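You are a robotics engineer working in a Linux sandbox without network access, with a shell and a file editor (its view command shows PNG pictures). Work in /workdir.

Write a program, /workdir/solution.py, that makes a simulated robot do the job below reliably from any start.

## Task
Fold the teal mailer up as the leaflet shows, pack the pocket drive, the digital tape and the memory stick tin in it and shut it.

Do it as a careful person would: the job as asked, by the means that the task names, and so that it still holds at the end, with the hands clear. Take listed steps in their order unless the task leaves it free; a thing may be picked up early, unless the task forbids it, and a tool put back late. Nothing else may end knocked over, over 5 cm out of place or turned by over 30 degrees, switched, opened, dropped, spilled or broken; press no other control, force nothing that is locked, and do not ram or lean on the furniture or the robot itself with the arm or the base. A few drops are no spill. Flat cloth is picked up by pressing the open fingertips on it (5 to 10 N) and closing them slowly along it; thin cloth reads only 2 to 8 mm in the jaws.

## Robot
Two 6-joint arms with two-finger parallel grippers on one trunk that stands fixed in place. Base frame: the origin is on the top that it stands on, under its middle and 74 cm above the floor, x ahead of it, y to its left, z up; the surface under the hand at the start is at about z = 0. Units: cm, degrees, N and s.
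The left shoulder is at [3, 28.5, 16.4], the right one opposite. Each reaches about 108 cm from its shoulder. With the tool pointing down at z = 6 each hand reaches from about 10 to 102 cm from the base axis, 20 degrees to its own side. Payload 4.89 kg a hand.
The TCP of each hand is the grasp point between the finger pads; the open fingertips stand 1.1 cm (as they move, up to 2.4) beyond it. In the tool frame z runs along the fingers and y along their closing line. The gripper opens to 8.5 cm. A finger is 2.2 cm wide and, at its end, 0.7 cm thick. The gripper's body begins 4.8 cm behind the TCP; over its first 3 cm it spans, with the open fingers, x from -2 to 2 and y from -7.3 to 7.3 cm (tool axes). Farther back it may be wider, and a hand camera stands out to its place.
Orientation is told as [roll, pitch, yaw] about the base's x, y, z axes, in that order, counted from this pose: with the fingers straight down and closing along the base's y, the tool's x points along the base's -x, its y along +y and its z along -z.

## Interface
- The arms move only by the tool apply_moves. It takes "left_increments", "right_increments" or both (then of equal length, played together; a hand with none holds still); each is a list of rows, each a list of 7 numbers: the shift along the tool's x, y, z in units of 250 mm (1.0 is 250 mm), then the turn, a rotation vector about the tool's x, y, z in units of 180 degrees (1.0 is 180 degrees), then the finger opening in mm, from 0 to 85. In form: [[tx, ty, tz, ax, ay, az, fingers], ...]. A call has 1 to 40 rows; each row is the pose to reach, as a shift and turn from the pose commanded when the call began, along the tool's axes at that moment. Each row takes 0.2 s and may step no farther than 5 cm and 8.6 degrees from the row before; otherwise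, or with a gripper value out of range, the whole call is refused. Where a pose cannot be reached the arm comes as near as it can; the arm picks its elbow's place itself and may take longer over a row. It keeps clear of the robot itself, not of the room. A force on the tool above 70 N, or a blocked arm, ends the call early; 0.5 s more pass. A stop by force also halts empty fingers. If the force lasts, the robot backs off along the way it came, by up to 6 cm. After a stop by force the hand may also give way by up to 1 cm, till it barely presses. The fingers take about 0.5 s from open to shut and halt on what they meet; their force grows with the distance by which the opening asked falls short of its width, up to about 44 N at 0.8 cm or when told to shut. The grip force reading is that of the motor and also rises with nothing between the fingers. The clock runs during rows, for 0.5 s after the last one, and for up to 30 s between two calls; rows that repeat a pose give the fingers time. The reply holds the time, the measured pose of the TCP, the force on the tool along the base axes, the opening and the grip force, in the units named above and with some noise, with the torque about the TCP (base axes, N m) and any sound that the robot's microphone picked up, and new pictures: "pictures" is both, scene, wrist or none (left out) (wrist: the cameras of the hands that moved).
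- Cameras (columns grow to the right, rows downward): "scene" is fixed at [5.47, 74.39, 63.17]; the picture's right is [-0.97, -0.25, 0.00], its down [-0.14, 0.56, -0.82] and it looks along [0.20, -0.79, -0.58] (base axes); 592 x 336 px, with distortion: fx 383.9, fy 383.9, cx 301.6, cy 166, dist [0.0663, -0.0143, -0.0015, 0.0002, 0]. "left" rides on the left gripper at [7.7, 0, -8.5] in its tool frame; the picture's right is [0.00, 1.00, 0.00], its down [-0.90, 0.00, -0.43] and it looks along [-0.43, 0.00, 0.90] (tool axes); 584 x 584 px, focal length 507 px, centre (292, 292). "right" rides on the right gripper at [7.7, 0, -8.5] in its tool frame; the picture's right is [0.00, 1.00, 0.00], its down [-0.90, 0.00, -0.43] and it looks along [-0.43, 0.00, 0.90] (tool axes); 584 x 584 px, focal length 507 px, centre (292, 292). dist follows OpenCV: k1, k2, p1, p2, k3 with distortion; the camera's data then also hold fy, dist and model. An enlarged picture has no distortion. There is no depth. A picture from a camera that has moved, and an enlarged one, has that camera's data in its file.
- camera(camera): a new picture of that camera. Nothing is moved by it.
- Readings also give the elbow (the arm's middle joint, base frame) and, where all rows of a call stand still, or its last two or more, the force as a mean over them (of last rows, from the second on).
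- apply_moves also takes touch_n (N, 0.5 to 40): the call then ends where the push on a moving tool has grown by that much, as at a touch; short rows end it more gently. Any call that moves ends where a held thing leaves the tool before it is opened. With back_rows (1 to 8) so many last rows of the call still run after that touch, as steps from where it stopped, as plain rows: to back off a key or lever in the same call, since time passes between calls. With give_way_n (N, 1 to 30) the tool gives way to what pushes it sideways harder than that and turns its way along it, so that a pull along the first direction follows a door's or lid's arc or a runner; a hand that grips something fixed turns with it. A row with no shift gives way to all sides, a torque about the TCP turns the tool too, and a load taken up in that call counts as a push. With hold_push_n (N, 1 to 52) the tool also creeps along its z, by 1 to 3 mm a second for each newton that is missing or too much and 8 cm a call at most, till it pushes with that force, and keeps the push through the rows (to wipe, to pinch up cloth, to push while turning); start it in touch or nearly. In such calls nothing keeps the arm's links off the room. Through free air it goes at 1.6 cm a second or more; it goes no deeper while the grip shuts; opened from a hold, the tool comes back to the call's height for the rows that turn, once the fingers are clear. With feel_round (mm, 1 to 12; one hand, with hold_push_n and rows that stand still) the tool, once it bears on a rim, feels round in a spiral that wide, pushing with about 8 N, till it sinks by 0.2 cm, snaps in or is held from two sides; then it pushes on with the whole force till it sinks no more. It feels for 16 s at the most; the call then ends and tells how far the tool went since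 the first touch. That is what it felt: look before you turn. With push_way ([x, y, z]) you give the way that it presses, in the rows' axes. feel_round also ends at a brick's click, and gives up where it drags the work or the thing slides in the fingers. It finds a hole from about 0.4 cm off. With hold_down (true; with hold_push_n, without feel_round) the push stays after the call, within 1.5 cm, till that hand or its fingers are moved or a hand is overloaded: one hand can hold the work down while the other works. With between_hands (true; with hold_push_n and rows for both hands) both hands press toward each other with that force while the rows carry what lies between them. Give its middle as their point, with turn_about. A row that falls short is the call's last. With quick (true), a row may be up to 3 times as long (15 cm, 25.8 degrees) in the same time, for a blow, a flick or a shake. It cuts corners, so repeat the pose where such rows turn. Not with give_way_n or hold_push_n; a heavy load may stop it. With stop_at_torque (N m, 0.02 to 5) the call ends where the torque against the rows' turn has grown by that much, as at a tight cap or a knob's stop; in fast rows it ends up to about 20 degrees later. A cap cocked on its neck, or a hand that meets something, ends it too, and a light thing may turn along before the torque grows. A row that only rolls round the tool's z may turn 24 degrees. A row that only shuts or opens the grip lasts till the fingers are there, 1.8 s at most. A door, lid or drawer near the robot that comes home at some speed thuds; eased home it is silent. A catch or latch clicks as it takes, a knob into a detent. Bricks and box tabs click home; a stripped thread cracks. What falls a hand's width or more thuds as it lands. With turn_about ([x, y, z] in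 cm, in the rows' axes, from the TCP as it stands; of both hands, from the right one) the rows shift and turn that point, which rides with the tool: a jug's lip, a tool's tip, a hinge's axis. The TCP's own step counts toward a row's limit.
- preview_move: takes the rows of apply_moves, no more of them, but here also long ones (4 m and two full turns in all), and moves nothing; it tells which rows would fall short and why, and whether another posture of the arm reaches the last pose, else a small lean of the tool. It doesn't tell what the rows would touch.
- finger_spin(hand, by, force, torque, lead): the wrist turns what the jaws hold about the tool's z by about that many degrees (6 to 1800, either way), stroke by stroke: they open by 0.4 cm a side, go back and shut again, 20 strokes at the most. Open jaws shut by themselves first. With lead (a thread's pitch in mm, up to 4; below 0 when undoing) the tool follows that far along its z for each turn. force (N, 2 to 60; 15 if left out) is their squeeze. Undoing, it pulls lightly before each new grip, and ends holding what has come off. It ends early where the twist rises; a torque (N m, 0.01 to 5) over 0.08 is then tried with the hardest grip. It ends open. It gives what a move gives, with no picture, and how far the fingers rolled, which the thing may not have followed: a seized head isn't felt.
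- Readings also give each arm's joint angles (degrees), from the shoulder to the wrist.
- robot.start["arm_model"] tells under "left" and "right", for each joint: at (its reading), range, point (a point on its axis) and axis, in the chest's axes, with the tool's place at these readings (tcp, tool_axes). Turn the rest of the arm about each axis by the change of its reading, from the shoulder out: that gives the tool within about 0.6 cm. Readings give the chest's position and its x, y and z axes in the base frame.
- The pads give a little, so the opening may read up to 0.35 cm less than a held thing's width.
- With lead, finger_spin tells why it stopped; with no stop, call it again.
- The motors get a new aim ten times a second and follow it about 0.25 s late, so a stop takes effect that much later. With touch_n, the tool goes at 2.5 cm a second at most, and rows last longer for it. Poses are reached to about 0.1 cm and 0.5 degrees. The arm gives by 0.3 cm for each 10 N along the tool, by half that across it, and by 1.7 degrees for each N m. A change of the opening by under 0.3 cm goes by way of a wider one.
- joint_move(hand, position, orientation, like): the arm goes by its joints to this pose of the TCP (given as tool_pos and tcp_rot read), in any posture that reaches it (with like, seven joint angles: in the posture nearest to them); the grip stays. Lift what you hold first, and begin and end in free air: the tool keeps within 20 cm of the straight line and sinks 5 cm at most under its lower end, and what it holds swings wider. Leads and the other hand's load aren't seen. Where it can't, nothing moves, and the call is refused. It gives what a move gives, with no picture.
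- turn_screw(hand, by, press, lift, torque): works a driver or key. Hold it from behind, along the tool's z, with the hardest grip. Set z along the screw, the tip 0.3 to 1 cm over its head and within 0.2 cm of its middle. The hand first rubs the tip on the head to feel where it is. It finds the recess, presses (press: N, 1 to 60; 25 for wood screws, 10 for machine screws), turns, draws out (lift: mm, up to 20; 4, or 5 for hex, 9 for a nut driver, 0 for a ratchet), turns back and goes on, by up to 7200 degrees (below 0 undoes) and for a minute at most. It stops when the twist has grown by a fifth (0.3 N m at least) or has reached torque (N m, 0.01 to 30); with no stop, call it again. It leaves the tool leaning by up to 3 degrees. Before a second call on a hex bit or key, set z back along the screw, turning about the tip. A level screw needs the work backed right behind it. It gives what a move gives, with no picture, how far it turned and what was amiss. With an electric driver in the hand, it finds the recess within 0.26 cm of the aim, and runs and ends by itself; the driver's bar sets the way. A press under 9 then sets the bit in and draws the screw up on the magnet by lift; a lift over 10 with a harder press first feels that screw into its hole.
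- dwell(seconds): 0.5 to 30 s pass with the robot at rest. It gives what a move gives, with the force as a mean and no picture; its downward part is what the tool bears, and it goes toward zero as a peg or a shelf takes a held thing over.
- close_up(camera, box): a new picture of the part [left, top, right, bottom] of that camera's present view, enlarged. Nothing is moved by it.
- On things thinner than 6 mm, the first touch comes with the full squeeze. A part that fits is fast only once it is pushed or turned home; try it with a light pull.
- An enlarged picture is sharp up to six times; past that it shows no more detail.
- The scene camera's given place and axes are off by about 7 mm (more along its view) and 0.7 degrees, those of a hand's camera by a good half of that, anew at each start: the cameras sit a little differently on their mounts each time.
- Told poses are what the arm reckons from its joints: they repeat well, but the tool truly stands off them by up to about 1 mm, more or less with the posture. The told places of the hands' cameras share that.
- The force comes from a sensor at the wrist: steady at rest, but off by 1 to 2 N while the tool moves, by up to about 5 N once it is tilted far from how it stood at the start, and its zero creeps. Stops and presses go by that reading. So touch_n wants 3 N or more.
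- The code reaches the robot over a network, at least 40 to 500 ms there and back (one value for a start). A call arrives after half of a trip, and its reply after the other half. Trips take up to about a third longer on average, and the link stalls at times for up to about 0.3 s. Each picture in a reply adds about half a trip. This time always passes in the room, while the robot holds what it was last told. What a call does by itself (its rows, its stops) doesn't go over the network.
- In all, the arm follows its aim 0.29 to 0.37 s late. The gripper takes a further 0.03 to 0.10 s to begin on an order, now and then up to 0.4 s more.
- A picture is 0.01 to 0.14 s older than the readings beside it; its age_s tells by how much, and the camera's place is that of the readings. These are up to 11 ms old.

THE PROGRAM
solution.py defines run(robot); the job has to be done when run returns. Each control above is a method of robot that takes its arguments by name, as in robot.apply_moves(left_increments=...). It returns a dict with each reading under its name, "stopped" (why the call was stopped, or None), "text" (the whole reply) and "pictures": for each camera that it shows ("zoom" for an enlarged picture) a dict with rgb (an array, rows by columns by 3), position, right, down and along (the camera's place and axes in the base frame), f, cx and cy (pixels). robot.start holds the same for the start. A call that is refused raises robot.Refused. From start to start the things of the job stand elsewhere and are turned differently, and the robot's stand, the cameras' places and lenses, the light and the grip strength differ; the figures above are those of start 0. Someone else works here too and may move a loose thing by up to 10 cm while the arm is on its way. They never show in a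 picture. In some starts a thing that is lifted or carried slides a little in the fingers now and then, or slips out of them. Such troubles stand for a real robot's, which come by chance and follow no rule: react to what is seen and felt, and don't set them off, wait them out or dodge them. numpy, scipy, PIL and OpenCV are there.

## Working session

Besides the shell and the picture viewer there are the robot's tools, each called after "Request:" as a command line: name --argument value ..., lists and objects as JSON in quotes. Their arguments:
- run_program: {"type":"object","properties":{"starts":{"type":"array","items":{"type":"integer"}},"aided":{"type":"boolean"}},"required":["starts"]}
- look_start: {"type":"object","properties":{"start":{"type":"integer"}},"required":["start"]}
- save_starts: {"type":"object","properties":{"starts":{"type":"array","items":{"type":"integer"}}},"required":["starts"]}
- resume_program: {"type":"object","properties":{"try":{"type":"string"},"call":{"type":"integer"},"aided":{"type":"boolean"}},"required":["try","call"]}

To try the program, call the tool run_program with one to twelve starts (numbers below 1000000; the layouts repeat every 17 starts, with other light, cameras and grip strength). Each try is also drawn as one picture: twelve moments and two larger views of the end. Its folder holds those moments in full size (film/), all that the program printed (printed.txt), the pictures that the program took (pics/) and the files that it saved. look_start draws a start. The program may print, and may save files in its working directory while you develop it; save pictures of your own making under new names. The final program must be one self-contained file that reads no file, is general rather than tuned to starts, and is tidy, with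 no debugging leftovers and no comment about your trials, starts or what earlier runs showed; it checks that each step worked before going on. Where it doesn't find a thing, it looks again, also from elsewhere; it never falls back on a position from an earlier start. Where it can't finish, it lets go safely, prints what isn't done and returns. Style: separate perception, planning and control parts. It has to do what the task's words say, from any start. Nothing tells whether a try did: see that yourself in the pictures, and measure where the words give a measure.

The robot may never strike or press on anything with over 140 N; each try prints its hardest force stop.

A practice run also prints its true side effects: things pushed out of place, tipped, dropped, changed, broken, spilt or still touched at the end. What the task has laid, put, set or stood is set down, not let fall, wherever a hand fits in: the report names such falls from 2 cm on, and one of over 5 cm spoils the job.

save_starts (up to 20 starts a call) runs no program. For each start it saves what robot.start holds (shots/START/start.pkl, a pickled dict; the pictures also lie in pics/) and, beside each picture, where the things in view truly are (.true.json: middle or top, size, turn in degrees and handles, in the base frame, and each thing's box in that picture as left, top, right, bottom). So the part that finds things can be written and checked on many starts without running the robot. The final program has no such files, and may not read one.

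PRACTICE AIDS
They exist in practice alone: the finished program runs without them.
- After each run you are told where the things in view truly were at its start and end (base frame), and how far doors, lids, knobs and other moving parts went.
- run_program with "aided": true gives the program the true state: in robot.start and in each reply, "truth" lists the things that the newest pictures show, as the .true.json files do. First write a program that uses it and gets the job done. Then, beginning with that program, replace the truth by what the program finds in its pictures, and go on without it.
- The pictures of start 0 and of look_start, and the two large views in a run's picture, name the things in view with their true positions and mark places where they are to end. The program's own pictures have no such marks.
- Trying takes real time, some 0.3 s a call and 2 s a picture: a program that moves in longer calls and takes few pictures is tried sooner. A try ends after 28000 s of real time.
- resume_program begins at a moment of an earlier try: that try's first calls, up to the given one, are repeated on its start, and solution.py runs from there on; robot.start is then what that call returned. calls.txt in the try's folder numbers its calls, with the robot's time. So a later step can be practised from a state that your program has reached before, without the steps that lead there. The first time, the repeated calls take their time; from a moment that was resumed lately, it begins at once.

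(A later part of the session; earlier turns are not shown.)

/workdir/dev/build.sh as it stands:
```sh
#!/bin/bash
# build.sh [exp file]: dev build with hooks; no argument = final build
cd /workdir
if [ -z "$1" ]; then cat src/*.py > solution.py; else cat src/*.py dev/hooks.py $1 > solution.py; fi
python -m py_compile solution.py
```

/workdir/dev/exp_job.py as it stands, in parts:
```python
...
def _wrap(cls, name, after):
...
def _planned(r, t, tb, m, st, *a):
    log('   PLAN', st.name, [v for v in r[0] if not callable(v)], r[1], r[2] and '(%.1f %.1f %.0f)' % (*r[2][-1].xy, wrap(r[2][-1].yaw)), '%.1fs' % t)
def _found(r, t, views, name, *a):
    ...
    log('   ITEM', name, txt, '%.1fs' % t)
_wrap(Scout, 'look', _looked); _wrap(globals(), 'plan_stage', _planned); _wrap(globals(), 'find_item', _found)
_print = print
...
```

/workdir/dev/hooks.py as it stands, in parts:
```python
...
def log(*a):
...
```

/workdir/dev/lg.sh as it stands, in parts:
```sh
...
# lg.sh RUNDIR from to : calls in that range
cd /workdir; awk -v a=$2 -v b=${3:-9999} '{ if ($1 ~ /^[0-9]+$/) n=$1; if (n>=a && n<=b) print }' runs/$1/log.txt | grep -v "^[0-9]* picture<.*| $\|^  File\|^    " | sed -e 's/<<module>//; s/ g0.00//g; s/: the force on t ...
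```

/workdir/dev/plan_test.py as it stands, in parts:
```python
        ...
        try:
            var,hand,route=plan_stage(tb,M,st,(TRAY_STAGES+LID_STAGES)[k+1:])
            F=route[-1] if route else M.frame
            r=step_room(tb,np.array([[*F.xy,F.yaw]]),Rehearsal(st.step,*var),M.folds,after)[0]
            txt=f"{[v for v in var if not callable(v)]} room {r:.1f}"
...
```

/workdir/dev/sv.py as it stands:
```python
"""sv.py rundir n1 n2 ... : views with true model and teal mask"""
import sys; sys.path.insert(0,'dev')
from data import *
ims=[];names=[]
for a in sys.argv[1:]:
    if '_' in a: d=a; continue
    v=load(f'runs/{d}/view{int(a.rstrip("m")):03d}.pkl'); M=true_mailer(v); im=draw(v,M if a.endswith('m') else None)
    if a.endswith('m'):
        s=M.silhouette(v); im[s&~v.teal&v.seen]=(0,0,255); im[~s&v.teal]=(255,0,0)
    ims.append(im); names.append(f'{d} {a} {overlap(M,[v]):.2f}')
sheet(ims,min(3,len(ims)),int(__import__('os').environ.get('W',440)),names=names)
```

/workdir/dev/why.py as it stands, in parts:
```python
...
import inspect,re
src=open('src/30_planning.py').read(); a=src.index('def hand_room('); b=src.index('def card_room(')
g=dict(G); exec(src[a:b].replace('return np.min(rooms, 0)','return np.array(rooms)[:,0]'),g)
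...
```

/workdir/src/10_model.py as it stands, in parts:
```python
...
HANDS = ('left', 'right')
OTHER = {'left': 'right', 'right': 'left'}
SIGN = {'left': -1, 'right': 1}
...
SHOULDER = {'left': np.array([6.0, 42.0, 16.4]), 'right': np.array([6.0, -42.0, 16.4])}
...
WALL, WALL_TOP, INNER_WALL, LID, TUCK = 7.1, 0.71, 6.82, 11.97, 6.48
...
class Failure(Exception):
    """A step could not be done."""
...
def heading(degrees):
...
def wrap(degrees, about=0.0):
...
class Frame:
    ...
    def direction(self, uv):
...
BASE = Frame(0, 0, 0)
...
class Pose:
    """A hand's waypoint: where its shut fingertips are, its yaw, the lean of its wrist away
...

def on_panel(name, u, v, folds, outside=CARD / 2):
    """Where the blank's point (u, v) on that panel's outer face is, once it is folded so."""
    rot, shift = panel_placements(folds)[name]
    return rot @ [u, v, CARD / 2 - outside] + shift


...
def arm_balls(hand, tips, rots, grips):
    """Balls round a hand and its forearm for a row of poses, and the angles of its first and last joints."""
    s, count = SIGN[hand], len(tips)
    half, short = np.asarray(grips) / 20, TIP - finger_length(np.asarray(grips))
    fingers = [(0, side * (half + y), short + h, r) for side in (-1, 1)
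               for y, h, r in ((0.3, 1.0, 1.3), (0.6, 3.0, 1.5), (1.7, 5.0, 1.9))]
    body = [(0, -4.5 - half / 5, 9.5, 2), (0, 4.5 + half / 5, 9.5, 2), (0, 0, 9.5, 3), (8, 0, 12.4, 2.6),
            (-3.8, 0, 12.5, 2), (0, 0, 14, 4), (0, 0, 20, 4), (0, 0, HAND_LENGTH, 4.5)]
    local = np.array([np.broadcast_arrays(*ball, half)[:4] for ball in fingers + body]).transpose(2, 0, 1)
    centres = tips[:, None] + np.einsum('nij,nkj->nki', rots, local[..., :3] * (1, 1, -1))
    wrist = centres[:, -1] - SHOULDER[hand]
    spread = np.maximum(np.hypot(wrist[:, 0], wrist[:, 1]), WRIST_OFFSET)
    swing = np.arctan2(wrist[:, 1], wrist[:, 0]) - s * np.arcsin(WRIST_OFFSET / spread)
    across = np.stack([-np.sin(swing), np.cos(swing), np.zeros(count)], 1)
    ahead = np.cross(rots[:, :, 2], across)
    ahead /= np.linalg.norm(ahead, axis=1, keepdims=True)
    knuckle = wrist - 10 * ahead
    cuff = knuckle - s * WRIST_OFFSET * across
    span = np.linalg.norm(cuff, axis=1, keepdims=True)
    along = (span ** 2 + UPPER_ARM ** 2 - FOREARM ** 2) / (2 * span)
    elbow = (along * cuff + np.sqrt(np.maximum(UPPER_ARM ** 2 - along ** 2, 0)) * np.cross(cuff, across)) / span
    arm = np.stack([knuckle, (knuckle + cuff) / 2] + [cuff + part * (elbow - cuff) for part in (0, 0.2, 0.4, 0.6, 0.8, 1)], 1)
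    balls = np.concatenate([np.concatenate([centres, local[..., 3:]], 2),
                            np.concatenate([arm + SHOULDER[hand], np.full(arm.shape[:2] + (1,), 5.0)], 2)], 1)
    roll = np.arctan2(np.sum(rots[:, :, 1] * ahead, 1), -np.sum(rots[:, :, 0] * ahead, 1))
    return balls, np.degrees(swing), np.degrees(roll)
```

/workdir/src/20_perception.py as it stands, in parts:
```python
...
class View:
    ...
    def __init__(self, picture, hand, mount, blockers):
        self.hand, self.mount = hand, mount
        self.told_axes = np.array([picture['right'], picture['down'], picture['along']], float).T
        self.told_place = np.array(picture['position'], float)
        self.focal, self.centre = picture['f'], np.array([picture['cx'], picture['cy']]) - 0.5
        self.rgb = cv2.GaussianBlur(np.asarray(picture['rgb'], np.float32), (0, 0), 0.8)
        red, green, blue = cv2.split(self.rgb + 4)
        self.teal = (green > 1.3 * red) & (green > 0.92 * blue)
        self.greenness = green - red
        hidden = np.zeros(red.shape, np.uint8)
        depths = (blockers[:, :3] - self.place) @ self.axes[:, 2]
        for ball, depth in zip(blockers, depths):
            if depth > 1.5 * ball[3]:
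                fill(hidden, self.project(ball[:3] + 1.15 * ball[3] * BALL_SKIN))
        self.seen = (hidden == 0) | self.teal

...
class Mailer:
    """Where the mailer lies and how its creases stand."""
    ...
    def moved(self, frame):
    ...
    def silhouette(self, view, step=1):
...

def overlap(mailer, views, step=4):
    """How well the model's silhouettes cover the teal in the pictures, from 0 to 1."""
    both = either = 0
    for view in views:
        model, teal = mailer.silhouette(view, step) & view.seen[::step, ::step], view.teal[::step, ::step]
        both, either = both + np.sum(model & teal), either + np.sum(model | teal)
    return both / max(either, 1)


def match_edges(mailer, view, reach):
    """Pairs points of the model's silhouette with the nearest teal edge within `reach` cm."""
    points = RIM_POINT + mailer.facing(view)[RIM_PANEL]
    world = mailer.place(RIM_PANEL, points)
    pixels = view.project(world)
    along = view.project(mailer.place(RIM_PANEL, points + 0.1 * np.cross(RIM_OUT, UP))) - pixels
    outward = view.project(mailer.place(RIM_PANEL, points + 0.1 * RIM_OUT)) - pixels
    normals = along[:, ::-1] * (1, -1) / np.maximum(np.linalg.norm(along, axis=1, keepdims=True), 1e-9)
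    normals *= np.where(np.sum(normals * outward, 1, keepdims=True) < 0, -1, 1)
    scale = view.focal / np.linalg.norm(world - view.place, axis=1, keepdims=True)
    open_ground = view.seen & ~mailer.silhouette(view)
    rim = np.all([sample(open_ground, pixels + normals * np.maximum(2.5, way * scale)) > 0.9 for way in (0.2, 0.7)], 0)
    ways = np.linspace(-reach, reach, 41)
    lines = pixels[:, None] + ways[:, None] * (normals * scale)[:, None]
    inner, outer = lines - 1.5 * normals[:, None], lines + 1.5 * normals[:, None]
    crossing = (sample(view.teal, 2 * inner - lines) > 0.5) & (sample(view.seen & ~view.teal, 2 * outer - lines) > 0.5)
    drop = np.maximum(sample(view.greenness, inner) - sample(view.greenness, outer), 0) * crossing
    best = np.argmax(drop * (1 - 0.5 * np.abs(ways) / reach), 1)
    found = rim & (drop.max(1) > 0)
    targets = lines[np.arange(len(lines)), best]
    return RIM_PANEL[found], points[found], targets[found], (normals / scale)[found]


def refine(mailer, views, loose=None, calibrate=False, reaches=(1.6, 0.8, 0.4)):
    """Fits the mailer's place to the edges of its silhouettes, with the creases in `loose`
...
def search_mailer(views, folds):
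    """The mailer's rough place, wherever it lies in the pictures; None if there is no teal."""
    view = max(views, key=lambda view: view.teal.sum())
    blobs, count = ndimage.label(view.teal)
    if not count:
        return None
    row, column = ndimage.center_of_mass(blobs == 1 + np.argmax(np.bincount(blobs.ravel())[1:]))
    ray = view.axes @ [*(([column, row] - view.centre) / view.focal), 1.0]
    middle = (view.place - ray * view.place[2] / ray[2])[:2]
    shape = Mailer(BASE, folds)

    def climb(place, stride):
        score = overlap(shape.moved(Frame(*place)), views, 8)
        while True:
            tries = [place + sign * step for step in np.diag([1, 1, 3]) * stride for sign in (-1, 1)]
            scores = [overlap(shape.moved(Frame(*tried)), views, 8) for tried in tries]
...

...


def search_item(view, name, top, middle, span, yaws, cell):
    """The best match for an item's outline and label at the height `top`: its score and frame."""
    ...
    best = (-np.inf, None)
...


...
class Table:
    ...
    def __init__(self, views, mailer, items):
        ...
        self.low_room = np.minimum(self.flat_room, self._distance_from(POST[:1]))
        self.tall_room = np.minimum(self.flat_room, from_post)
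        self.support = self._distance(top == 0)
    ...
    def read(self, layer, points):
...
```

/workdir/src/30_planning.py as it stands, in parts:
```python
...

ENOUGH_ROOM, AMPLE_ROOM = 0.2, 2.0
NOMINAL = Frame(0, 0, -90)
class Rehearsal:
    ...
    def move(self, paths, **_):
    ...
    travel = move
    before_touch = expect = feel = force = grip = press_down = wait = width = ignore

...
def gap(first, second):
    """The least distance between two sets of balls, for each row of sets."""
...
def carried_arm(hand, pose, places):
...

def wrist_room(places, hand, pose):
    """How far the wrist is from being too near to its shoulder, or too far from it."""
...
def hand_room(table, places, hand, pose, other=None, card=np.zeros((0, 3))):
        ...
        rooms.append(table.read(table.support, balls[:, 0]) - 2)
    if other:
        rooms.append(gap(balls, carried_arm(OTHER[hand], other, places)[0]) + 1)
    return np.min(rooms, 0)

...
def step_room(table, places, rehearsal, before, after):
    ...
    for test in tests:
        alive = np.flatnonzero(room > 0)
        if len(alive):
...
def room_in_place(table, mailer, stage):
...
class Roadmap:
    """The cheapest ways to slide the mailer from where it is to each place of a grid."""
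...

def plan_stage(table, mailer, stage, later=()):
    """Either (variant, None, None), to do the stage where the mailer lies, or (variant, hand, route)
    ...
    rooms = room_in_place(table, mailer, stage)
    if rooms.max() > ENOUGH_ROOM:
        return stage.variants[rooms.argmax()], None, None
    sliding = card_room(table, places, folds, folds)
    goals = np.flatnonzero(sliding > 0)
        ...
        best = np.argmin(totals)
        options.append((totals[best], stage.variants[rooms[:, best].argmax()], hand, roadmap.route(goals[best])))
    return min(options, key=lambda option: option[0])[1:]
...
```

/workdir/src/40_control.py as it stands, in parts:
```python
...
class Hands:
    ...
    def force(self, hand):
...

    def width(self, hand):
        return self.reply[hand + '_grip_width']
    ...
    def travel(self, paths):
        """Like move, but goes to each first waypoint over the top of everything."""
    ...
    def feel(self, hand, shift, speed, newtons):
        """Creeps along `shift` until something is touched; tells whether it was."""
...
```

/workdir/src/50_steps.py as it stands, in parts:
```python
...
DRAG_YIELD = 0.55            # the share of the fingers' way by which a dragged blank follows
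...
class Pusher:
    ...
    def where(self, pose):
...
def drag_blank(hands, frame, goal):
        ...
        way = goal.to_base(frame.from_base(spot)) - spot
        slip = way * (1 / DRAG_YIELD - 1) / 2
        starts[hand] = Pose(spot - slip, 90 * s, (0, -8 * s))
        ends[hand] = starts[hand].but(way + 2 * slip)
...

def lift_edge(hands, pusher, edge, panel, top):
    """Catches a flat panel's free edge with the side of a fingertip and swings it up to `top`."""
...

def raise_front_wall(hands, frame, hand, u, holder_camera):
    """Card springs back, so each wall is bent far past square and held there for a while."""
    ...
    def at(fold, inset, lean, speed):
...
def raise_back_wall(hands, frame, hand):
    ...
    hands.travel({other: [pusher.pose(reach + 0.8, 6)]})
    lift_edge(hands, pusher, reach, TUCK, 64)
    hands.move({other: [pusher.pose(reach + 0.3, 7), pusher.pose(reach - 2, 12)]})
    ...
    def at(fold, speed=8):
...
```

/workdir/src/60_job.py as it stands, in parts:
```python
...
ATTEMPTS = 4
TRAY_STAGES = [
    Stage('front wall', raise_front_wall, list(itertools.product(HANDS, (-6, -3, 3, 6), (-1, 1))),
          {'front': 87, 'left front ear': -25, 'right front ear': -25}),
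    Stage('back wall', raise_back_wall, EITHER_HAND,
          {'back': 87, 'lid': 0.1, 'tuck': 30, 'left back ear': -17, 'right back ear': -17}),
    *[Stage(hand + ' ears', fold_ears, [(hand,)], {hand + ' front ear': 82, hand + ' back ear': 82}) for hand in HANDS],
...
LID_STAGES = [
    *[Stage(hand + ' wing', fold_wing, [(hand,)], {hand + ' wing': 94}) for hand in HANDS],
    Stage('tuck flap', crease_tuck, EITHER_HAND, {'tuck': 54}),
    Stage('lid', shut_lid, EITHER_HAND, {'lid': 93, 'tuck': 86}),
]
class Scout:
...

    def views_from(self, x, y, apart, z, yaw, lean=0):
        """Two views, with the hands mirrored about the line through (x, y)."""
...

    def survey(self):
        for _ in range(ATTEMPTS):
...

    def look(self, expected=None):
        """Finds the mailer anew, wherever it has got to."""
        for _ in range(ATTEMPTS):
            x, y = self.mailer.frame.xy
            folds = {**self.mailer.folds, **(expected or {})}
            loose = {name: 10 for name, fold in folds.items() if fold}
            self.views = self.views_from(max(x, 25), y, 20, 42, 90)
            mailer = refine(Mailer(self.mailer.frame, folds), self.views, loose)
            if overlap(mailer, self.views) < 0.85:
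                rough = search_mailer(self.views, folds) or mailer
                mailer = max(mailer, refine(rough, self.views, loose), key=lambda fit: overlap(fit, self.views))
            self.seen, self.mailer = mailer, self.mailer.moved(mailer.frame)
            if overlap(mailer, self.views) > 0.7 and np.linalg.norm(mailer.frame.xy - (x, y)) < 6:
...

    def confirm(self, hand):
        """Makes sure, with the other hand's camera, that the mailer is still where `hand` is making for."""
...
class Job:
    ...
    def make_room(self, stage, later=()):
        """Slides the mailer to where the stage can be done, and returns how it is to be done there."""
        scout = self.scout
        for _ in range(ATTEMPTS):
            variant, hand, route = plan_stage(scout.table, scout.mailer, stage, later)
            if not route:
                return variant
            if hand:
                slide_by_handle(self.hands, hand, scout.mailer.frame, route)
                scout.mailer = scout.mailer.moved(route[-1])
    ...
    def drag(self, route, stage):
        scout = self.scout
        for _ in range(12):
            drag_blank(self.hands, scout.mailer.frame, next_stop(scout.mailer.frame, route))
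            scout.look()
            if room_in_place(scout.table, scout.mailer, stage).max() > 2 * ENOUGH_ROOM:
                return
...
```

View /workdir/tmp/v.png

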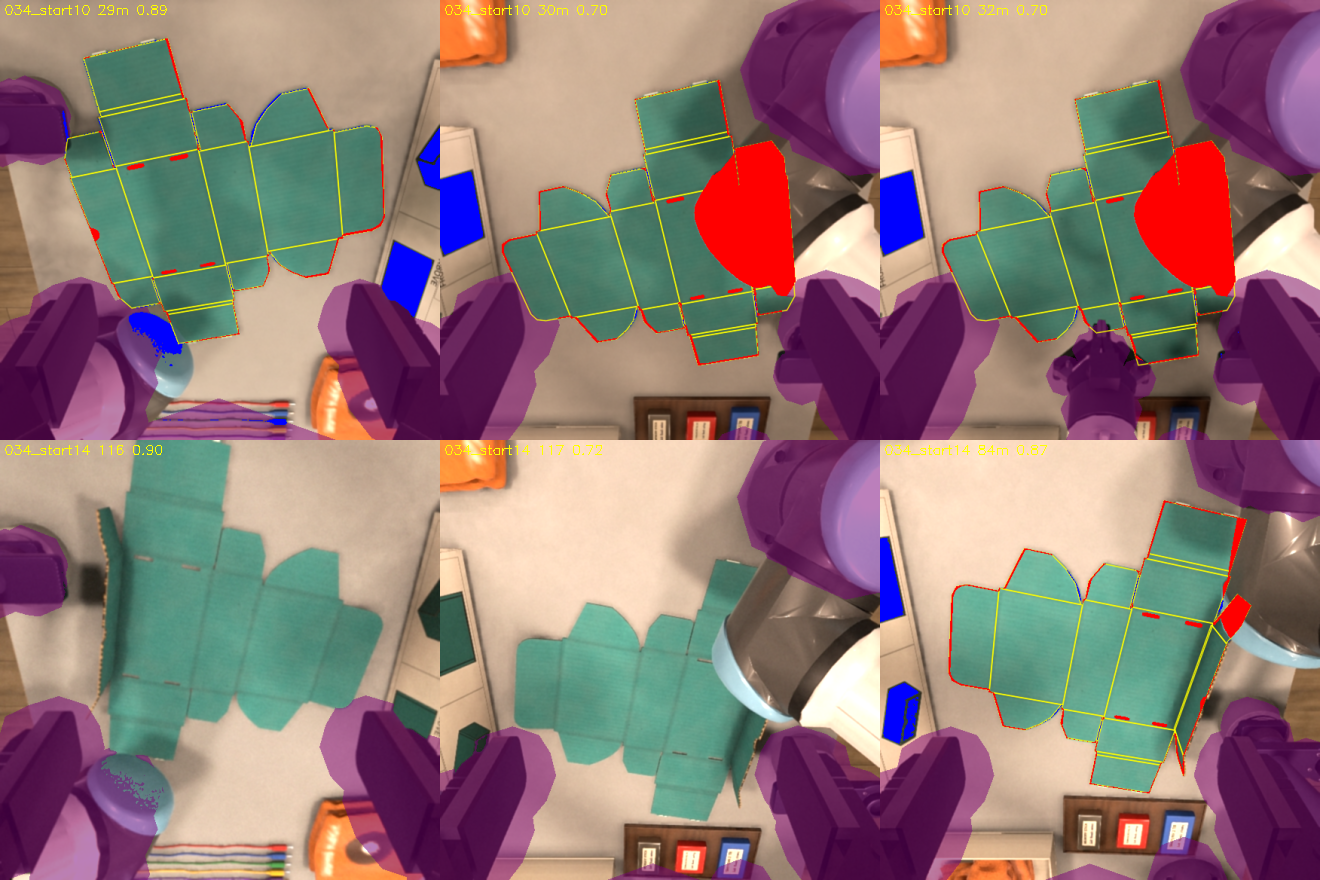

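```bash
cd /workdir && for d in 033_start5 033_start3 033_start13 034_start14; do grep -h "feel<lift_edge\|lift_edge<" runs/$d/log.txt | sed -e 's/: the force on the tool changed/:/; s/ g0.00//' | cut -c1-220; grep -o '"round[^,]*' runs/$d/calls.txt | head -1; done; sed -n 92,95p runs/034_start14/calls.txt | cut -c1-600
```

```text
36 lift_edge<raise_front_wall 91.9 lf(-8 -4 28) R(3.3 -15.0 0.30) f(0 1 0)  | 
37 feel<lift_edge 93.9 lf(-8 -4 28) R(3.3 -15.0 0.05) f(0 0 0) stopped in row 7 (right hand): by as much as was asked; the commanded pose now l | 
38 feel<lift_edge 97.0 lf(-8 -2 30) R(3.2 -14.3 0.05) f(0 0 0) stopped in row 12 (right hand): by as much as was asked; the commanded pose now  | M[18.8, -8.8, 0.2] y-86 t0
39 lift_edge<raise_front_wall 99.8 lf(-1 6 29) R(3.2 -9.3 6.94) f(2 -5 6)  | M[19.3, -8.8, 0.2] y-86 t0 F=74
60 lift_edge<raise_back_wall 149.0 L(2.3 33.7 0.27) f(0 0 0) rf(1 -1 10)  | 
61 feel<lift_edge 151.0 L(2.3 33.7 0.03) f(0 0 1) stopped in row 7 (left hand): by as much as was asked; the commanded pose now li | 
62 feel<lift_edge 154.5 L(2.4 32.8 0.05) f(0 0 0) stopped in row 14 (left hand): by as much as was asked; the commanded pose now l | M[15.8, -8.9, 0.2] y-96 t0
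63 lift_edge<raise_back_wall 157.1 L(2.5 28.8 6.15) f(-1 5 4) rf(0 -8 5)  | M[15.6, -8.9, 0.2] y-96 t0 F=91 T=67
36 lift_edge<raise_front_wall 89.1 lf(-5 -6 31) R(5.8 -15.2 0.21) f(0 0 0)  | 
37 feel<lift_edge 91.3 lf(-5 -6 31) R(5.8 -15.3 -0.01) f(0 0 1) stopped in row 8 (right hand): by as much as was asked; the commanded pose now l | 
38 feel<lift_edge 94.3 lf(-5 -6 31) R(5.8 -14.4 0.00) f(0 -1 0) stopped in row 12 (right hand): by as much as was asked; the commanded pose now  | 
39 lift_edge<raise_front_wall 97.1 lf(-4 7 30) R(5.8 -9.5 6.84) f(1 -5 5)  | M[19.0, -9.0, 0.2] y-97 t0 F=72
60 lift_edge<raise_back_wall 145.9 L(2.7 33.6 0.20) f(0 -1 0) rf(1 -1 6)  | 
61 feel<lift_edge 148.5 L(2.7 33.6 -0.18) f(0 0 1) stopped in row 10 (left hand): by as much as was asked; the commanded pose now l | 
62 feel<lift_edge 152.1 L(2.7 32.7 -0.14) f(0 0 0) rf(0 -1 2) stopped in row 15 (left hand): by as much as was asked; the commanded pose now l | M[15.8, -9.0, 0.2] y-101 t0 F=90
63 lift_edge<raise_back_wall 154.6 L(2.5 28.8 5.93) f(-1 5 6) rf(0 -8 0)  | M[15.5, -9.0, 0.2] y-101 t0 T=67
18 lift_edge<raise_front_wall 42.4 L(-6.0 -15.1 0.29) f(0 0 0) rf(-2 7 30)  | 
19 feel<lift_edge 45.2 L(-6.1 -15.1 0.02) f(0 0 1) rf(-2 7 30) stopped in row 9 (left hand): by as much as was asked; the commanded pose now li | 
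20 feel<lift_edge 48.7 L(-6.1 -14.3 0.02) f(-1 -1 0) rf(-2 7 30) stopped in row 12 (left hand): by as much as was asked; the commanded pose now l | 
21 lift_edge<raise_front_wall 51.9 L(-6.1 -9.0 6.97) f(1 -6 9) rf(-2 8 30)  | F=76
42 lift_edge<raise_back_wall 115.1 lf(-1 -1 7) R(-2.5 33.6 0.27) f(0 0 0)  | 
43 feel<lift_edge 118.2 R(-2.5 33.6 -0.03) f(0 0 1) stopped in row 10 (right hand): by as much as was asked; the commanded pose now  | 
44 feel<lift_edge 122.0 R(-2.5 32.8 0.01) f(0 1 0) stopped in row 14 (right hand): by as much as was asked; the commanded pose now  | M[18.9, 9.0, 0.2] y-108 t0
45 lift_edge<raise_back_wall 125.0 lf(0 -8 0) R(-2.4 28.8 6.03) f(1 6 6)  | M[18.6, 9.1, 0.2] y-108 t0 T=67
66 lift_edge<raise_front_wall 146.2 L(-6.2 -15.2 0.21) f(0 0 1) rf(7 -3 30)  | 
67 feel<lift_edge 148.3 L(-6.2 -15.2 -0.03) f(0 0 0) rf(7 -2 30) stopped in row 7 (left hand): by as much as was asked; the commanded pose now li | 
68 feel<lift_edge 151.4 L(-6.1 -14.3 -0.02) f(0 -1 0) rf(7 -2 29) stopped in row 13 (left hand): by as much as was asked; the commanded pose now l | M[21.2, -8.1, 0.2] y-128 t0
69 lift_edge<raise_front_wall 154.2 L(-6.0 -9.5 6.86) f(-4 -5 7) rf(4 8 30)  | M[21.6, -8.4, 0.2] y-128 t0 F=74
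90 lift_edge<raise_back_wall 202.5 L(2.5 33.5 0.21) f(0 1 0) rf(2 -1 9)  | 
91 feel<lift_edge 204.8 L(2.5 33.5 -0.01) f(0 0 1) stopped in row 8 (left hand): by as much as was asked; the commanded pose now li | 
92 feel<lift_edge 207.8 L(2.5 32.7 0.06) f(0 1 0) stopped in row 12 (left hand): by as much as was asked; the commanded pose now l | M[16.0, -9.1, 0.2] y-102 t0
93 lift_edge<raise_back_wall 210.4 L(2.4 28.3 5.82) f(0 0 0)  | T=18
92 207.8 s apply_moves
93 210.4 s apply_moves
94 211.9 s apply_moves
95 215.8 s apply_moves
```

```bash
cd /workdir
python - <<'E'
s=open('src/10_model.py').read()
old=s[s.index("    arm = np.stack([knuckle"):s.index("    roll = np.arctan2")]
new='''    arm = np.stack([knuckle, (knuckle + cuff) / 2] + [cuff + part * (elbow - cuff) for part in (0, 0.2, 0.4, 0.6, 0.8, 1)]
                   + [s * 15 * across + part * elbow for part in (1, 0.75, 0.5, 0.25, 0)] + [s * 8 * across], 1)
    radii = np.broadcast_to(np.repeat([5.0, 6.5], [8, 6])[:, None], (count, 14, 1))
    balls = np.concatenate([np.concatenate([centres, local[..., 3:]], 2), np.concatenate([arm + SHOULDER[hand], radii], 2)], 1)
'''
s=s.replace(old,new).replace("Balls round a hand and its forearm","Balls round a hand and its arm")
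s=s.replace('''def on_panel(''','''def lookout(hand, xy):
    """Where a hand's fingertips stand while its camera watches a mailer at xy (one place or many)."""
    x, y = np.maximum(xy[..., 0], 26), np.clip(xy[..., 1], -8, 8)
    return np.stack(np.broadcast_arrays(x, y - 20 * SIGN[hand], 42.0), -1)


def watching(hand, xy):
    return Pose(lookout(hand, xy), 90 * SIGN[hand], grip=85)


def on_panel(''')
open('src/10_model.py','w').write(s)

s=open('src/20_perception.py').read()
s=s.replace("""        self.greenness = green - red
""","""        self.patches = ndimage.label(self.teal)[0]
        self.greenness = green - red
""")
old=s[s.index("def overlap("):s.index("def match_edges")]
new='''def overlap(mailer, views, step=4):
    """How well the model's silhouettes match the teal patches that they touch, from 0 to 1."""
    both = either = 0
    for view in views:
        model, patches = mailer.silhouette(view, step) & view.seen[::step, ::step], view.patches[::step, ::step]
        sizes = np.bincount(patches.ravel())
        covered = np.bincount(patches[model], minlength=len(sizes))
        both, either = both + covered[1:].sum(), either + covered[0] + sizes[1:][covered[1:] > 0].sum()
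    return both / max(either, 1)


'''
s=s.replace(old,new)
s=s.replace("""    blobs, count = ndimage.label(view.teal)
    if not count:
        return None
    row, column = ndimage.center_of_mass(blobs == 1 + np.argmax(np.bincount(blobs.ravel())[1:]))
""","""    if not view.teal.any():
        return None
    row, column = ndimage.center_of_mass(view.patches == np.argmax(np.bincount(view.patches[view.teal])))
""")
s=s.replace("self.tall_room = np.minimum(self.flat_room, from_post)","self.tall_room = np.min([self.flat_room, from_post, from_feet - 14], 0)")
open('src/20_perception.py','w').write(s)

s=open('src/30_planning.py').read()
s=s.replace("""    if other:
        rooms.append(gap(balls, carried_arm(OTHER[hand], other, places)[0]) + 1)
    return np.min(rooms, 0)""","""    other_arm = carried_arm(OTHER[hand], other, places) if other else watching_arm(OTHER[hand], places)
    rooms.append(gap(balls, other_arm[0]) + (1 if other else -1))
    return np.min(rooms, 0)""")
s=s.replace('''def wrist_room(''','''def watching_arm(hand, places):
    pose = watching(hand, BASE.xy)
    return arm_balls(hand, lookout(hand, places), np.tile(pose.rot, (len(places), 1, 1)), np.full(len(places), pose.grip))


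def wrist_room(''')
open('src/30_planning.py','w').write(s)

s=open('src/50_steps.py').read()
old=s[s.index("def lift_edge("):s.index("def raise_front_wall")]
new='''def lift_edge(hands, pusher, edge, panel, top, preload=0.4):
    """Catches a flat panel's free edge with the side of a fingertip and swings it up to `top`.
    If the edge gets away, it stays a little raised, and a second stroke takes it from beneath."""
    hand, parts = pusher.hand, np.linspace(0, 1, round(top / 9) + 1)
    swing = [panel * (heading(top * part) - (1, 0)) for part in parts]
    hands.move({hand: [pusher.pose(edge + 0.8, 2), pusher.pose(edge + 0.8, 0.25, speed=8)]})
    hands.feel(hand, (0, 0, -0.7), 0.25, 3)
    unloaded, ground = hands.force(hand), pusher.where(hands.at(hand))[1]
    if hands.feel(hand, (*pusher.frame.direction(-1.8 * pusher.out), 0), 0.45, 4):
        edge = pusher.where(hands.at(hand))[0]
        hands.move({hand: [pusher.pose(edge - preload * k / 2, ground) for k in (1, 2)]
                    + [pusher.pose(edge - preload + out - 0.5 * part, ground + up) for part, (out, up) in zip(parts, swing)]})
        if hands.loaded(hand, unloaded):
            return
    hands.move({hand: [pusher.pose(edge + 1, hands.aim[hand].tip[2]), pusher.pose(edge + 1, 0.3, speed=8)]
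                + [pusher.pose(edge - 0.2 + out, max(ground + 0.2, up - 0.9), speed=5) for out, up in swing]})


'''
s=s.replace(old,new)
s=s.replace("lift_edge(hands, pusher, reach, TUCK, 64)","lift_edge(hands, pusher, reach, TUCK, 63, 0.65)")
s=s.replace("        slip = way * (1 / DRAG_YIELD - 1) / 2\n","        slip = way * (1 / DRAG_YIELD - 1 + 0.5 / (np.linalg.norm(way) + 0.1)) / 2\n")
open('src/50_steps.py','w').write(s)

s=open('src/40_control.py').read()
s=s.replace('''    def width(self, hand):''','''    def loaded(self, hand, unloaded):
        return np.linalg.norm(self.force(hand) - unloaded) > 3.5

    def width(self, hand):''')
open('src/40_control.py','w').write(s)
s=open('src/30_planning.py').read()
s=s.replace("force = grip = press_down","force = grip = loaded = press_down")
open('src/30_planning.py','w').write(s)

s=open('src/60_job.py').read()
old=s[s.index("    def views_from("):s.index("    def survey(")]
new='''    def views_from(self, poses):
        self.hands.travel({hand: [pose] * 2 for hand, pose in poses.items()})
        return [self.view(hand) for hand in poses]

    def sweep(self):
        """Views of the whole table, with the hands mirrored."""
        return [view for x, y, z, yaw, lean in ((28, 17, 48, 0, 15), (24, 15, 40, 90, 0), (34, 13, 30, 155, 0))
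                for view in self.views_from({hand: Pose((x, -s * y, z), s * yaw, (lean, 0), 85) for hand, s in SIGN.items()})]

'''
s=s.replace(old,new)
old=s[s.index("    def look("):s.index("    def confirm(")]
new='''    def look(self, expected=None):
        """Finds the mailer anew, wherever it has got to, and however far the expected folds have come."""
        for _ in range(ATTEMPTS):
            before = self.mailer.frame
            self.views = self.views_from({hand: watching(hand, before.xy) for hand in HANDS})
            self.seen = track_mailer(self.views, self.mailer, expected or {})
            self.mailer = self.mailer.moved(self.seen.frame)
            if overlap(self.seen, self.views) > 0.7 and np.linalg.norm(self.seen.frame.xy - before.xy) < 8:
                return
        raise Failure('the mailer was lost from sight')

'''
s=s.replace(old,new)
open('src/60_job.py','w').write(s)
s=open('src/20_perception.py').read()
s=s.replace('''def search_item(''','''def track_mailer(views, mailer, expected):
    """Fits the mailer near its last place, or failing that anywhere, with its folds somewhere on their way to `expected`."""
    shapes = [{**mailer.folds, **{name: part * fold + (1 - part) * mailer.folds.get(name, 0) for name, fold in expected.items()}}
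              for part in np.linspace(1, 0, 9 if expected else 1)]
    loose = dict.fromkeys(shapes[0], 10)

    def best(fits):
        return max(fits, key=lambda fit: overlap(fit, views))

    def settle(frame):
        return refine(best(Mailer(frame, folds) for folds in shapes), views, loose)

    fits = [settle(mailer.frame)]
    for folds in shapes[::8]:
        rough = overlap(best(fits), views) < 0.82 and search_mailer(views, folds)
        if rough:
            fits.append(settle(rough.frame))
    return best(fits)


def search_item(''')
open('src/20_perception.py','w').write(s)
E
python dev/sv.py 034_start10 29m 30m 034_start14 117; python dev/plan_test.py 10 14 > tmp/p1.txt &  python dev/plan_test.py 0 2 6 13 > tmp/p2.txt; wait; cat tmp/p1.txt tmp/p2.txt | grep -v "room [0-9.]* [0-9]*s$"
```

```text
032_start10 [ 19.56 -13.21] -55
   front wall ['right', -6, -1] room 1.4 by None to [ 17.5 -16.5] -78 n=7 card 1.5 13s
   back wall ['left'] room 1.3 by left to [ 19.  -13.5] -60 n=6 card 1.5 hand 1.6 2s
   left ears ['left'] room 2.5 by left to [ 28.  -16.5] -84 n=9 card 2.7 hand 2.1 4s
   right ears ['right'] room 0.2 by left to [38.5 -1.5] -96 n=13 card 2.0 hand 8.6 3s
   left side wall ['left'] room 2.5 by left to [ 38.5 -12. ] -96 n=10 card 3.5 hand 12.6 5s
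   lid ['right'] room 2.1 by left to [ 26.5 -12. ] -90 n=11 card 4.7 hand 8.5 7s
032_start14 [16.82 -7.86] -102
   front wall ['left', -6, 1] room 2.0 by None to [22.  -7.5] -132 n=10 card 0.9 13s
   back wall ['right'] room 0.8 by right to [14.5 -9. ] -96 n=10 card 1.0 hand 1.4 3s
   left ears ['left'] room 1.5 by right to [ 41.5 -25.5] -72 n=21 card 0.8 hand 2.2 4s
   right side wall ['right'] room 2.2 by left to [ 38.5 -19.5] -84 n=7 card 1.5 hand 7.4 4s
   lid ['right'] room 2.0 by left to [ 28.  -16.5] -84 n=10 card 4.5 hand 8.5 8s
/014_start6 [23.5   9.37] 139
   back wall ['left'] room 1.5 by right to [19.  9.] -96 n=24 card 1.3 hand 1.3 4s
   left ears ['left'] room 2.7 by left to [37. 12.] -102 n=15 card 2.3 hand 3.7 7s
   left side wall ['left'] room 1.5 by left to [31.  0.] -96 n=11 card 2.0 hand 9.7 8s
/032_start0 [22.08 10.39] 161
   back wall ['left'] room 1.6 by right to [19.  9.] -96 n=21 card 2.0 hand -0.1 4s
   left ears ['left'] room 2.0 by left to [37.  9.] -96 n=15 card 3.1 hand 3.7 8s
   left side wall ['left'] room 2.6 by left to [32.5 -1.5] -96 n=10 card 3.0 hand 11.8 8s
032_start13 [17.7   6.22] 133
   back wall ['left'] room 0.4 by right to [19.  9.] -108 n=24 card 1.4 hand 0.3 3s
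   left ears ['left'] room 1.6 by left to [34.  9.] -102 n=13 card 1.6 hand 3.0 6s
   right side wall ['right'] room 1.6 by left to [31. 12.] -90 n=6 card 1.6 hand 6.2 4s
   left side wall ['left'] room 2.6 by left to [23.5 -4.5] -108 n=14 card 1.6 hand 5.1 5s
   right wing ['right'] room 1.9 by left to [28.  0.] -90 n=6 card 2.7 hand 5.1 8s
/032_start2 [28.61  5.12] 122
   back wall ['left'] room 0.7 by right to [31.  19.5] -162 n=17 card 0.6 hand 2.3 4s
   right ears ['right'] room 2.7 by left to [31. 18.] -102 n=13 card 1.6 hand 1.8 7s
   left side wall ['left'] room 2.6 by left to [32.5 -1.5] -96 n=16 card 2.7 hand 1.9 8s
```

View /workdir/tmp/v.png

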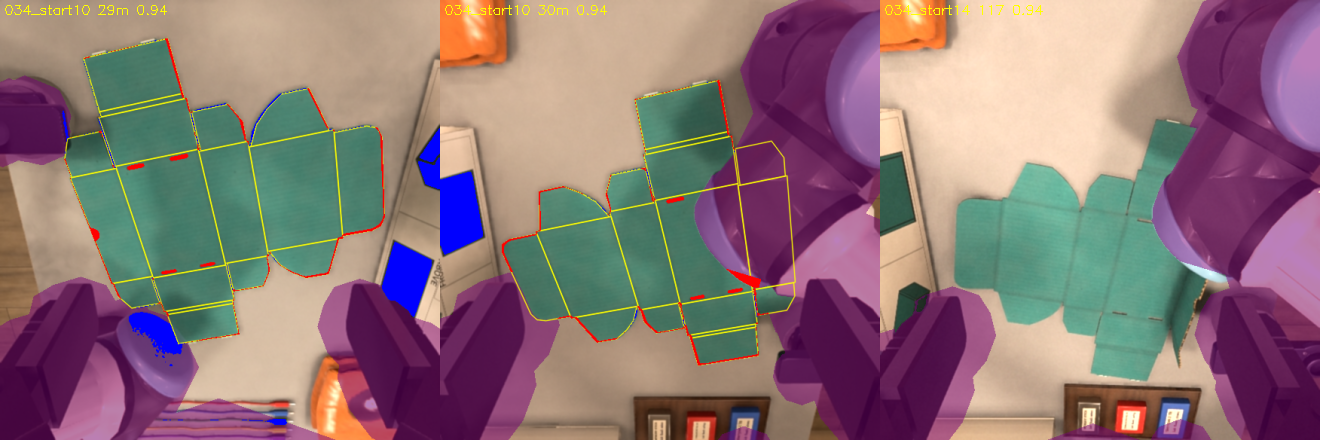

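```bash
cd /workdir && python - <<'E'
s=open('src/30_planning.py').read()
s=s.replace("ENOUGH_ROOM, AMPLE_ROOM = 0.2, 2.0","LEAST_ROOM, ENOUGH_ROOM, AMPLE_ROOM = -0.3, 0.3, 2.0")
s=s.replace("np.flatnonzero(room > 0)","np.flatnonzero(room > LEAST_ROOM)")
old=s[s.index("def plan_stage("):s.index("    sliding = card_room")]
new='''def plan_move(table, mailer, stage, later):
    """The hand and the route that bring the mailer to where a stage can be done, and if possible
    the later ones too. The hand is None while there is no wall to hold."""
    folds, places = mailer.folds, Roadmap.PLACES
'''
s=s.replace(old,new)
s=s.replace("options.append((totals[best], stage.variants[rooms[:, best].argmax()], hand, roadmap.route(goals[best])))","options.append((totals[best], hand, roadmap.route(goals[best])))")
open('src/30_planning.py','w').write(s)
s=open('src/60_job.py').read()
old=s[s.index("        scout = self.scout\n        for _ in range(ATTEMPTS):\n            variant"):s.index("            if hand:\n                slide_by")]
new='''        scout = self.scout
        for needed in (ENOUGH_ROOM, *[LEAST_ROOM] * ATTEMPTS):
            rooms = room_in_place(scout.table, scout.mailer, stage)
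            if rooms.max() > needed:
                return stage.variants[rooms.argmax()]
            hand, route = plan_move(scout.table, scout.mailer, stage, later)
'''
s=s.replace(old,new)
s=s.replace("for _ in range(12):\n            drag_blank","for _ in range(7):\n            drag_blank").replace("> 2 * ENOUGH_ROOM","> ENOUGH_ROOM")
open('src/60_job.py','w').write(s)
s=open('dev/exp_job.py').read()
s=s.replace("""[v for v in r[0] if not callable(v)], r[1], r[2] and '(%.1f %.1f %.0f)' % (*r[2][-1].xy, wrap(r[2][-1].yaw))""","""r[0], '(%.1f %.1f %.0f)' % (*r[1][-1].xy, wrap(r[1][-1].yaw))""").replace("'plan_stage'","'plan_move'")
s=s.replace("_wrap(Scout, 'look', _looked);","_wrap(Job, 'make_room', lambda r, t, j, st, *a: log('   ROOM', [v for v in r if not callable(v)], '%.1f' % room_in_place(j.scout.table, j.scout.mailer, st).max())); _wrap(Scout, 'look', _looked);")
open('dev/exp_job.py','w').write(s)
s=open('dev/plan_test.py').read()
s=s.replace("""            var,hand,route=plan_stage(tb,M,st,(TRAY_STAGES+LID_STAGES)[k+1:])
            F=route[-1] if route else M.frame
""","""            hand,route=(None,None) if room_in_place(tb,M,st).max()>ENOUGH_ROOM else plan_move(tb,M,st,(TRAY_STAGES+LID_STAGES)[k+1:])
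            F=route[-1] if route else M.frame; var=st.variants[room_in_place(tb,M.moved(F),st).argmax()]
""")
open('dev/plan_test.py','w').write(s)
E
dev/build.sh dev/exp_job.py; python dev/plan_test.py 8 | head -4
```

```text
/032_start8 [ 15.91 -12.81] -79
   front wall ['right', 3, -1] room 1.4 by None to [ 19.  -10.5] -90 n=5 card 1.5 11s
   back wall ['right'] room 1.1 by right to [16. -9.] -90 n=5 card 1.3 hand 2.7 2s
   left ears ['left'] room 2.3 by right to [ 29.5 -16.5] -90 n=12 card 1.3 hand 2.1 4s
```

Request:
run_program --starts '[10,0]' --aided true

```text
start 10: the program ran to its end; ended at 250 s after 92 calls; force stops 1, the hardest at 70 N; side effects: masters is still touched; picture: runs/035_start10/film.png
truly, at the start (base frame, cm): teal mailer middle [19.5, -13.2, 0.2], turned -55.0 degrees; pocket drive middle [8.8, 25.8, 1.3], turned -91.0 degrees; teal mailer inside top [19.8, -13.0, 0.3], turned -55.0 degrees; digital tape middle [17.4, 25.7, 1.3], turned -91.0 degrees; memory stick tin middle [25.8, 25.6, 1.4], turned -91.0 degrees; orange t-shirt middle [48.0, 38.9, 4.0], its own corners (two of the hem, then the upper outer ends) [[47.6, 30.8, 0.7], [45.7, 38.4, 0.6], [57.8, 40.5, 0.6], [40.7, 32.8, 0.8]], the middle of its top edge [53.3, 48.1, 0.7], 17% lying open; shirt basket middle [49.0, 38.0, 3.0], turned -90.0 degrees; leaflet middle [61.1, -14.6, 13.3], turned -93.0 degrees; teal mailer tuck flap middle [42.7, 3.2, 0.2], turned to -0.0 degrees (shut 90.0, open 0.0); teal mailer right lid wing middle [41.8, -11.4, 0.2], turned to 0.0 degrees (shut 90.0, open 0.0); teal mailer lid middle [35.2, -2.1, 0.2], turned to -0.0 degrees (shut 90.0, open 0.0); teal mailer left lid wing middle [28.7, 7.2, 0.2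], turned to 0.0 degrees (shut 90.0, open 0.0); teal mailer back wall middle [27.5, -7.6, 0.2], turned to -0.0 degrees (shut 90.0, open 0.0); teal mailer right back ear middle [34.4, -17.7, 0.2], turned to 0.0 degrees (shut 90.0, open 0.0); teal mailer left back ear middle [20.3, 2.3, 0.2], turned to 0.0 degrees (shut 90.0, open 0.0)
truly, at the end (base frame, cm): teal mailer middle [26.6, -18.2, 0.2], turned -81.0 degrees; pocket drive middle [8.8, 25.8, 1.3], turned -91.0 degrees; teal mailer inside top [27.0, -18.2, 0.3], turned -81.0 degrees; digital tape middle [17.4, 25.7, 1.3], turned -91.0 degrees; memory stick tin middle [25.8, 25.6, 1.4], turned -91.0 degrees; teal mailer left back ear middle [33.7, -4.7, 1.7], turned to -0.7 degrees (shut 90.0, open 0.0); teal mailer left lid wing middle [35.1, -5.4, 9.2], turned to -7.1 degrees (shut 90.0, open 0.0); teal mailer front wall middle [20.4, -19.2, 3.7], turned to 87.9 degrees (shut 90.0, open 0.0); teal mailer right outer wall middle [28.7, -31.5, 0.2], turned to 0.2 degrees (shut 90.0, open 0.0); teal mailer back wall middle [35.8, -16.8, 1.8], turned to 28.0 degrees (shut 90.0, open 0.0); teal mailer right front ear middle [21.3, -31.3, 3.5], turned to -20.4 degrees (shut 90.0, open 0.0); teal mailer right back ear middle [37.6, -28.9, 1.8], turned to 0.6 degrees (shut 90.0, open 0.0); teal mailer lid middle [36.6, -16.7, 9.0], turned to 84.7 degrees (shut 90.0, open 0.0); teal mailer right wall top middle [29.3, -35.3, 0.2], turned to -0.7 degrees (shut 90.0, open 0.0); teal mailer right lid wing middle [38.6, -27.8, 9.2], turned to -7.0 degrees (shut 90.0, open 0.0); teal mailer left wall top middle [23.9, -1.2, 0.2], turned to -0.1 degrees (shut 90.0, open 0.0)
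truly, parts that move: teal mailer tuck flap turns from 90 (shut) to 0 (open) degrees: -0 at the start, -66 to 70.5 on the way, -33.6 at the end; teal mailer right lid wing turns from 90 (shut) to 0 (open) degrees: 0 at the start, -18.6 to 0.4 on the way, -7 at the end; teal mailer lid turns from 90 (shut) to 0 (open) degrees: -0 at the start, -0 to 142.9 on the way, 84.7 at the end; teal mailer left lid wing turns from 90 (shut) to 0 (open) degrees: 0 at the start, -18.7 to 0.5 on the way, -7.1 at the end; teal mailer back wall turns from 90 (shut) to 0 (open) degrees: -0 at the start, -0.1 to 69.7 on the way, 28 at the end; teal mailer right back ear turns from 90 (shut) to 0 (open) degrees: 0 at the start, 0 to 1.4 on the way, 0.6 at the end; teal mailer left back ear turns from 90 (shut) to 0 (open) degrees: 0 at the start, -0.7 to 0.4 on the way, -0.7 at the end; teal mailer right outer wall turns from 90 (shut) to 0 (open) degrees: 0 at the start, -0.1 to 2.1 on the way, 0.2 at the end
EXCEPTION <run_path>.Failure: a hand met something hard

start 0: the program ran to its end; ended at 478 s after 174 calls; force stops 0; side effects: mix drive is still touched; masters right dust is still touched; picture: runs/035_start0/film.png
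truly, at the start (base frame, cm): teal mailer middle [21.9, 10.4, 0.2], turned 161.0 degrees; pocket drive middle [56.3, -11.6, 1.3], turned 145.0 degrees; teal mailer inside top [21.8, 10.0, 0.3], turned 161.0 degrees; digital tape middle [51.3, -18.6, 1.3], turned 145.0 degrees; memory stick tin middle [46.5, -25.5, 1.4], turned 145.0 degrees; outgoing tray middle [51.3, -18.6, 0.5], turned 145.0 degrees; teal mailer left front ear middle [36.7, 15.4, 0.2], turned to -0.0 degrees (shut 90.0, open 0.0); teal mailer left inner wall middle [41.9, 3.5, 0.2], turned to 0.0 degrees (shut 90.0, open 0.0); teal mailer left wall top middle [38.3, 4.7, 0.2], turned to 0.0 degrees (shut 90.0, open 0.0); teal mailer left outer wall middle [34.6, 6.0, 0.2], turned to 0.0 degrees (shut 90.0, open 0.0); teal mailer front wall middle [25.1, 19.6, 0.2], turned to 0.0 degrees (shut 90.0, open 0.0); orange t-shirt middle [36.0, -47.3, 4.0], its own corners (two of the hem, then the upper outer ends) [[30.6, -41.3, 0.7], [37.2, -45.4, 0.6], [30.2, -55.4, 0.6], [36.9, -37.8, 0.8]], the middle of its top edge [38.7, -57.5, 0.7], 17% lying open; teal mailer left back ear middle [30.4, -2.6, 0.2], turned to 0.0 degrees (shut 90.0, open 0.0); shirt basket middle [34.6, -47.4, 3.0], turned 135.0 degrees
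truly, at the end (base frame, cm): teal mailer middle [27.2, 1.5, 0.2], turned -130.0 degrees; pocket drive middle [27.1, -21.1, 10.8], turned -6.0 degrees; teal mailer inside top [27.5, 1.3, 0.3], turned -130.0 degrees; digital tape middle [51.3, -18.6, 1.3], turned 145.0 degrees; memory stick tin middle [46.5, -25.4, 1.4], turned 145.0 degrees; teal mailer right lid wing middle [25.4, -11.7, 13.2], turned to 1.7 degrees (shut 90.0, open 0.0); teal mailer right back ear middle [24.0, -8.1, 3.8], turned to 89.5 degrees (shut 90.0, open 0.0); teal mailer right wall top middle [21.2, -5.8, 7.3], turned to 87.0 degrees (shut 90.0, open 0.0); teal mailer right outer wall middle [20.9, -6.0, 3.7], turned to 89.6 degrees (shut 90.0, open 0.0); teal mailer right inner wall middle [21.4, -5.5, 3.8], turned to 92.4 degrees (shut 90.0, open 0.0); teal mailer lid middle [32.7, -3.0, 13.2], turned to 1.6 degrees (shut 90.0, open 0.0); teal mailer back wall middle [32.2, -2.6, 3.7], turned to 84.8 degrees (shut 90.0, open 0.0); teal mailer tuck flap middle [31.9, -2.3, 22.0], turned to 30.8 degrees (shut 90.0, open 0.0); outgoing tray middle [51.3, -18.6, 0.5], turned 145.0 degrees; teal mailer front wall middle [22.5, 5.5, 3.7], turned to 90.1 degrees (shut 90.0, open 0.0); orange t-shirt middle [36.0, -47.3, 4.0], its own corners (two of the hem, then the upper outer ends) [[30.6, -41.3, 0.7], [37.2, -45.4, 0.6], [30.2, -55.4, 0.6], [36.9, -37.8, 0.8]], the middle of its top edge [38.7, -57.5, 0.7], 17% lying open
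truly, parts that move: teal mailer left front ear turns from 90 (shut) to 0 (open) degrees: -0 at the start, -57.6 to 153.8 on the way, 89.5 at the end; teal mailer left inner wall turns from 90 (shut) to 0 (open) degrees: 0 at the start, 0 to 135.4 on the way, 88.9 at the end; teal mailer left wall top turns from 90 (shut) to 0 (open) degrees: 0 at the start, 0 to 92.3 on the way, 90.5 at the end; teal mailer left outer wall turns from 90 (shut) to 0 (open) degrees: 0 at the start, 0 to 90.4 on the way, 89.6 at the end; teal mailer front wall turns from 90 (shut) to 0 (open) degrees: 0 at the start, -0.1 to 156.5 on the way, 90.1 at the end; teal mailer left back ear turns from 90 (shut) to 0 (open) degrees: 0 at the start, -40.3 to 143.8 on the way, 89.5 at the end; teal mailer left lid wing turns from 90 (shut) to 0 (open) degrees: 0 at the start, 0 to 0.2 on the way, 0.2 at the end; teal mailer lid turns from 90 (shut) to 0 (open) degrees: -0 at the start, -2.2 to 12.8 on the way, 1.6 at the end
EXCEPTION <run_path>.Failure: the mailer has moved
```

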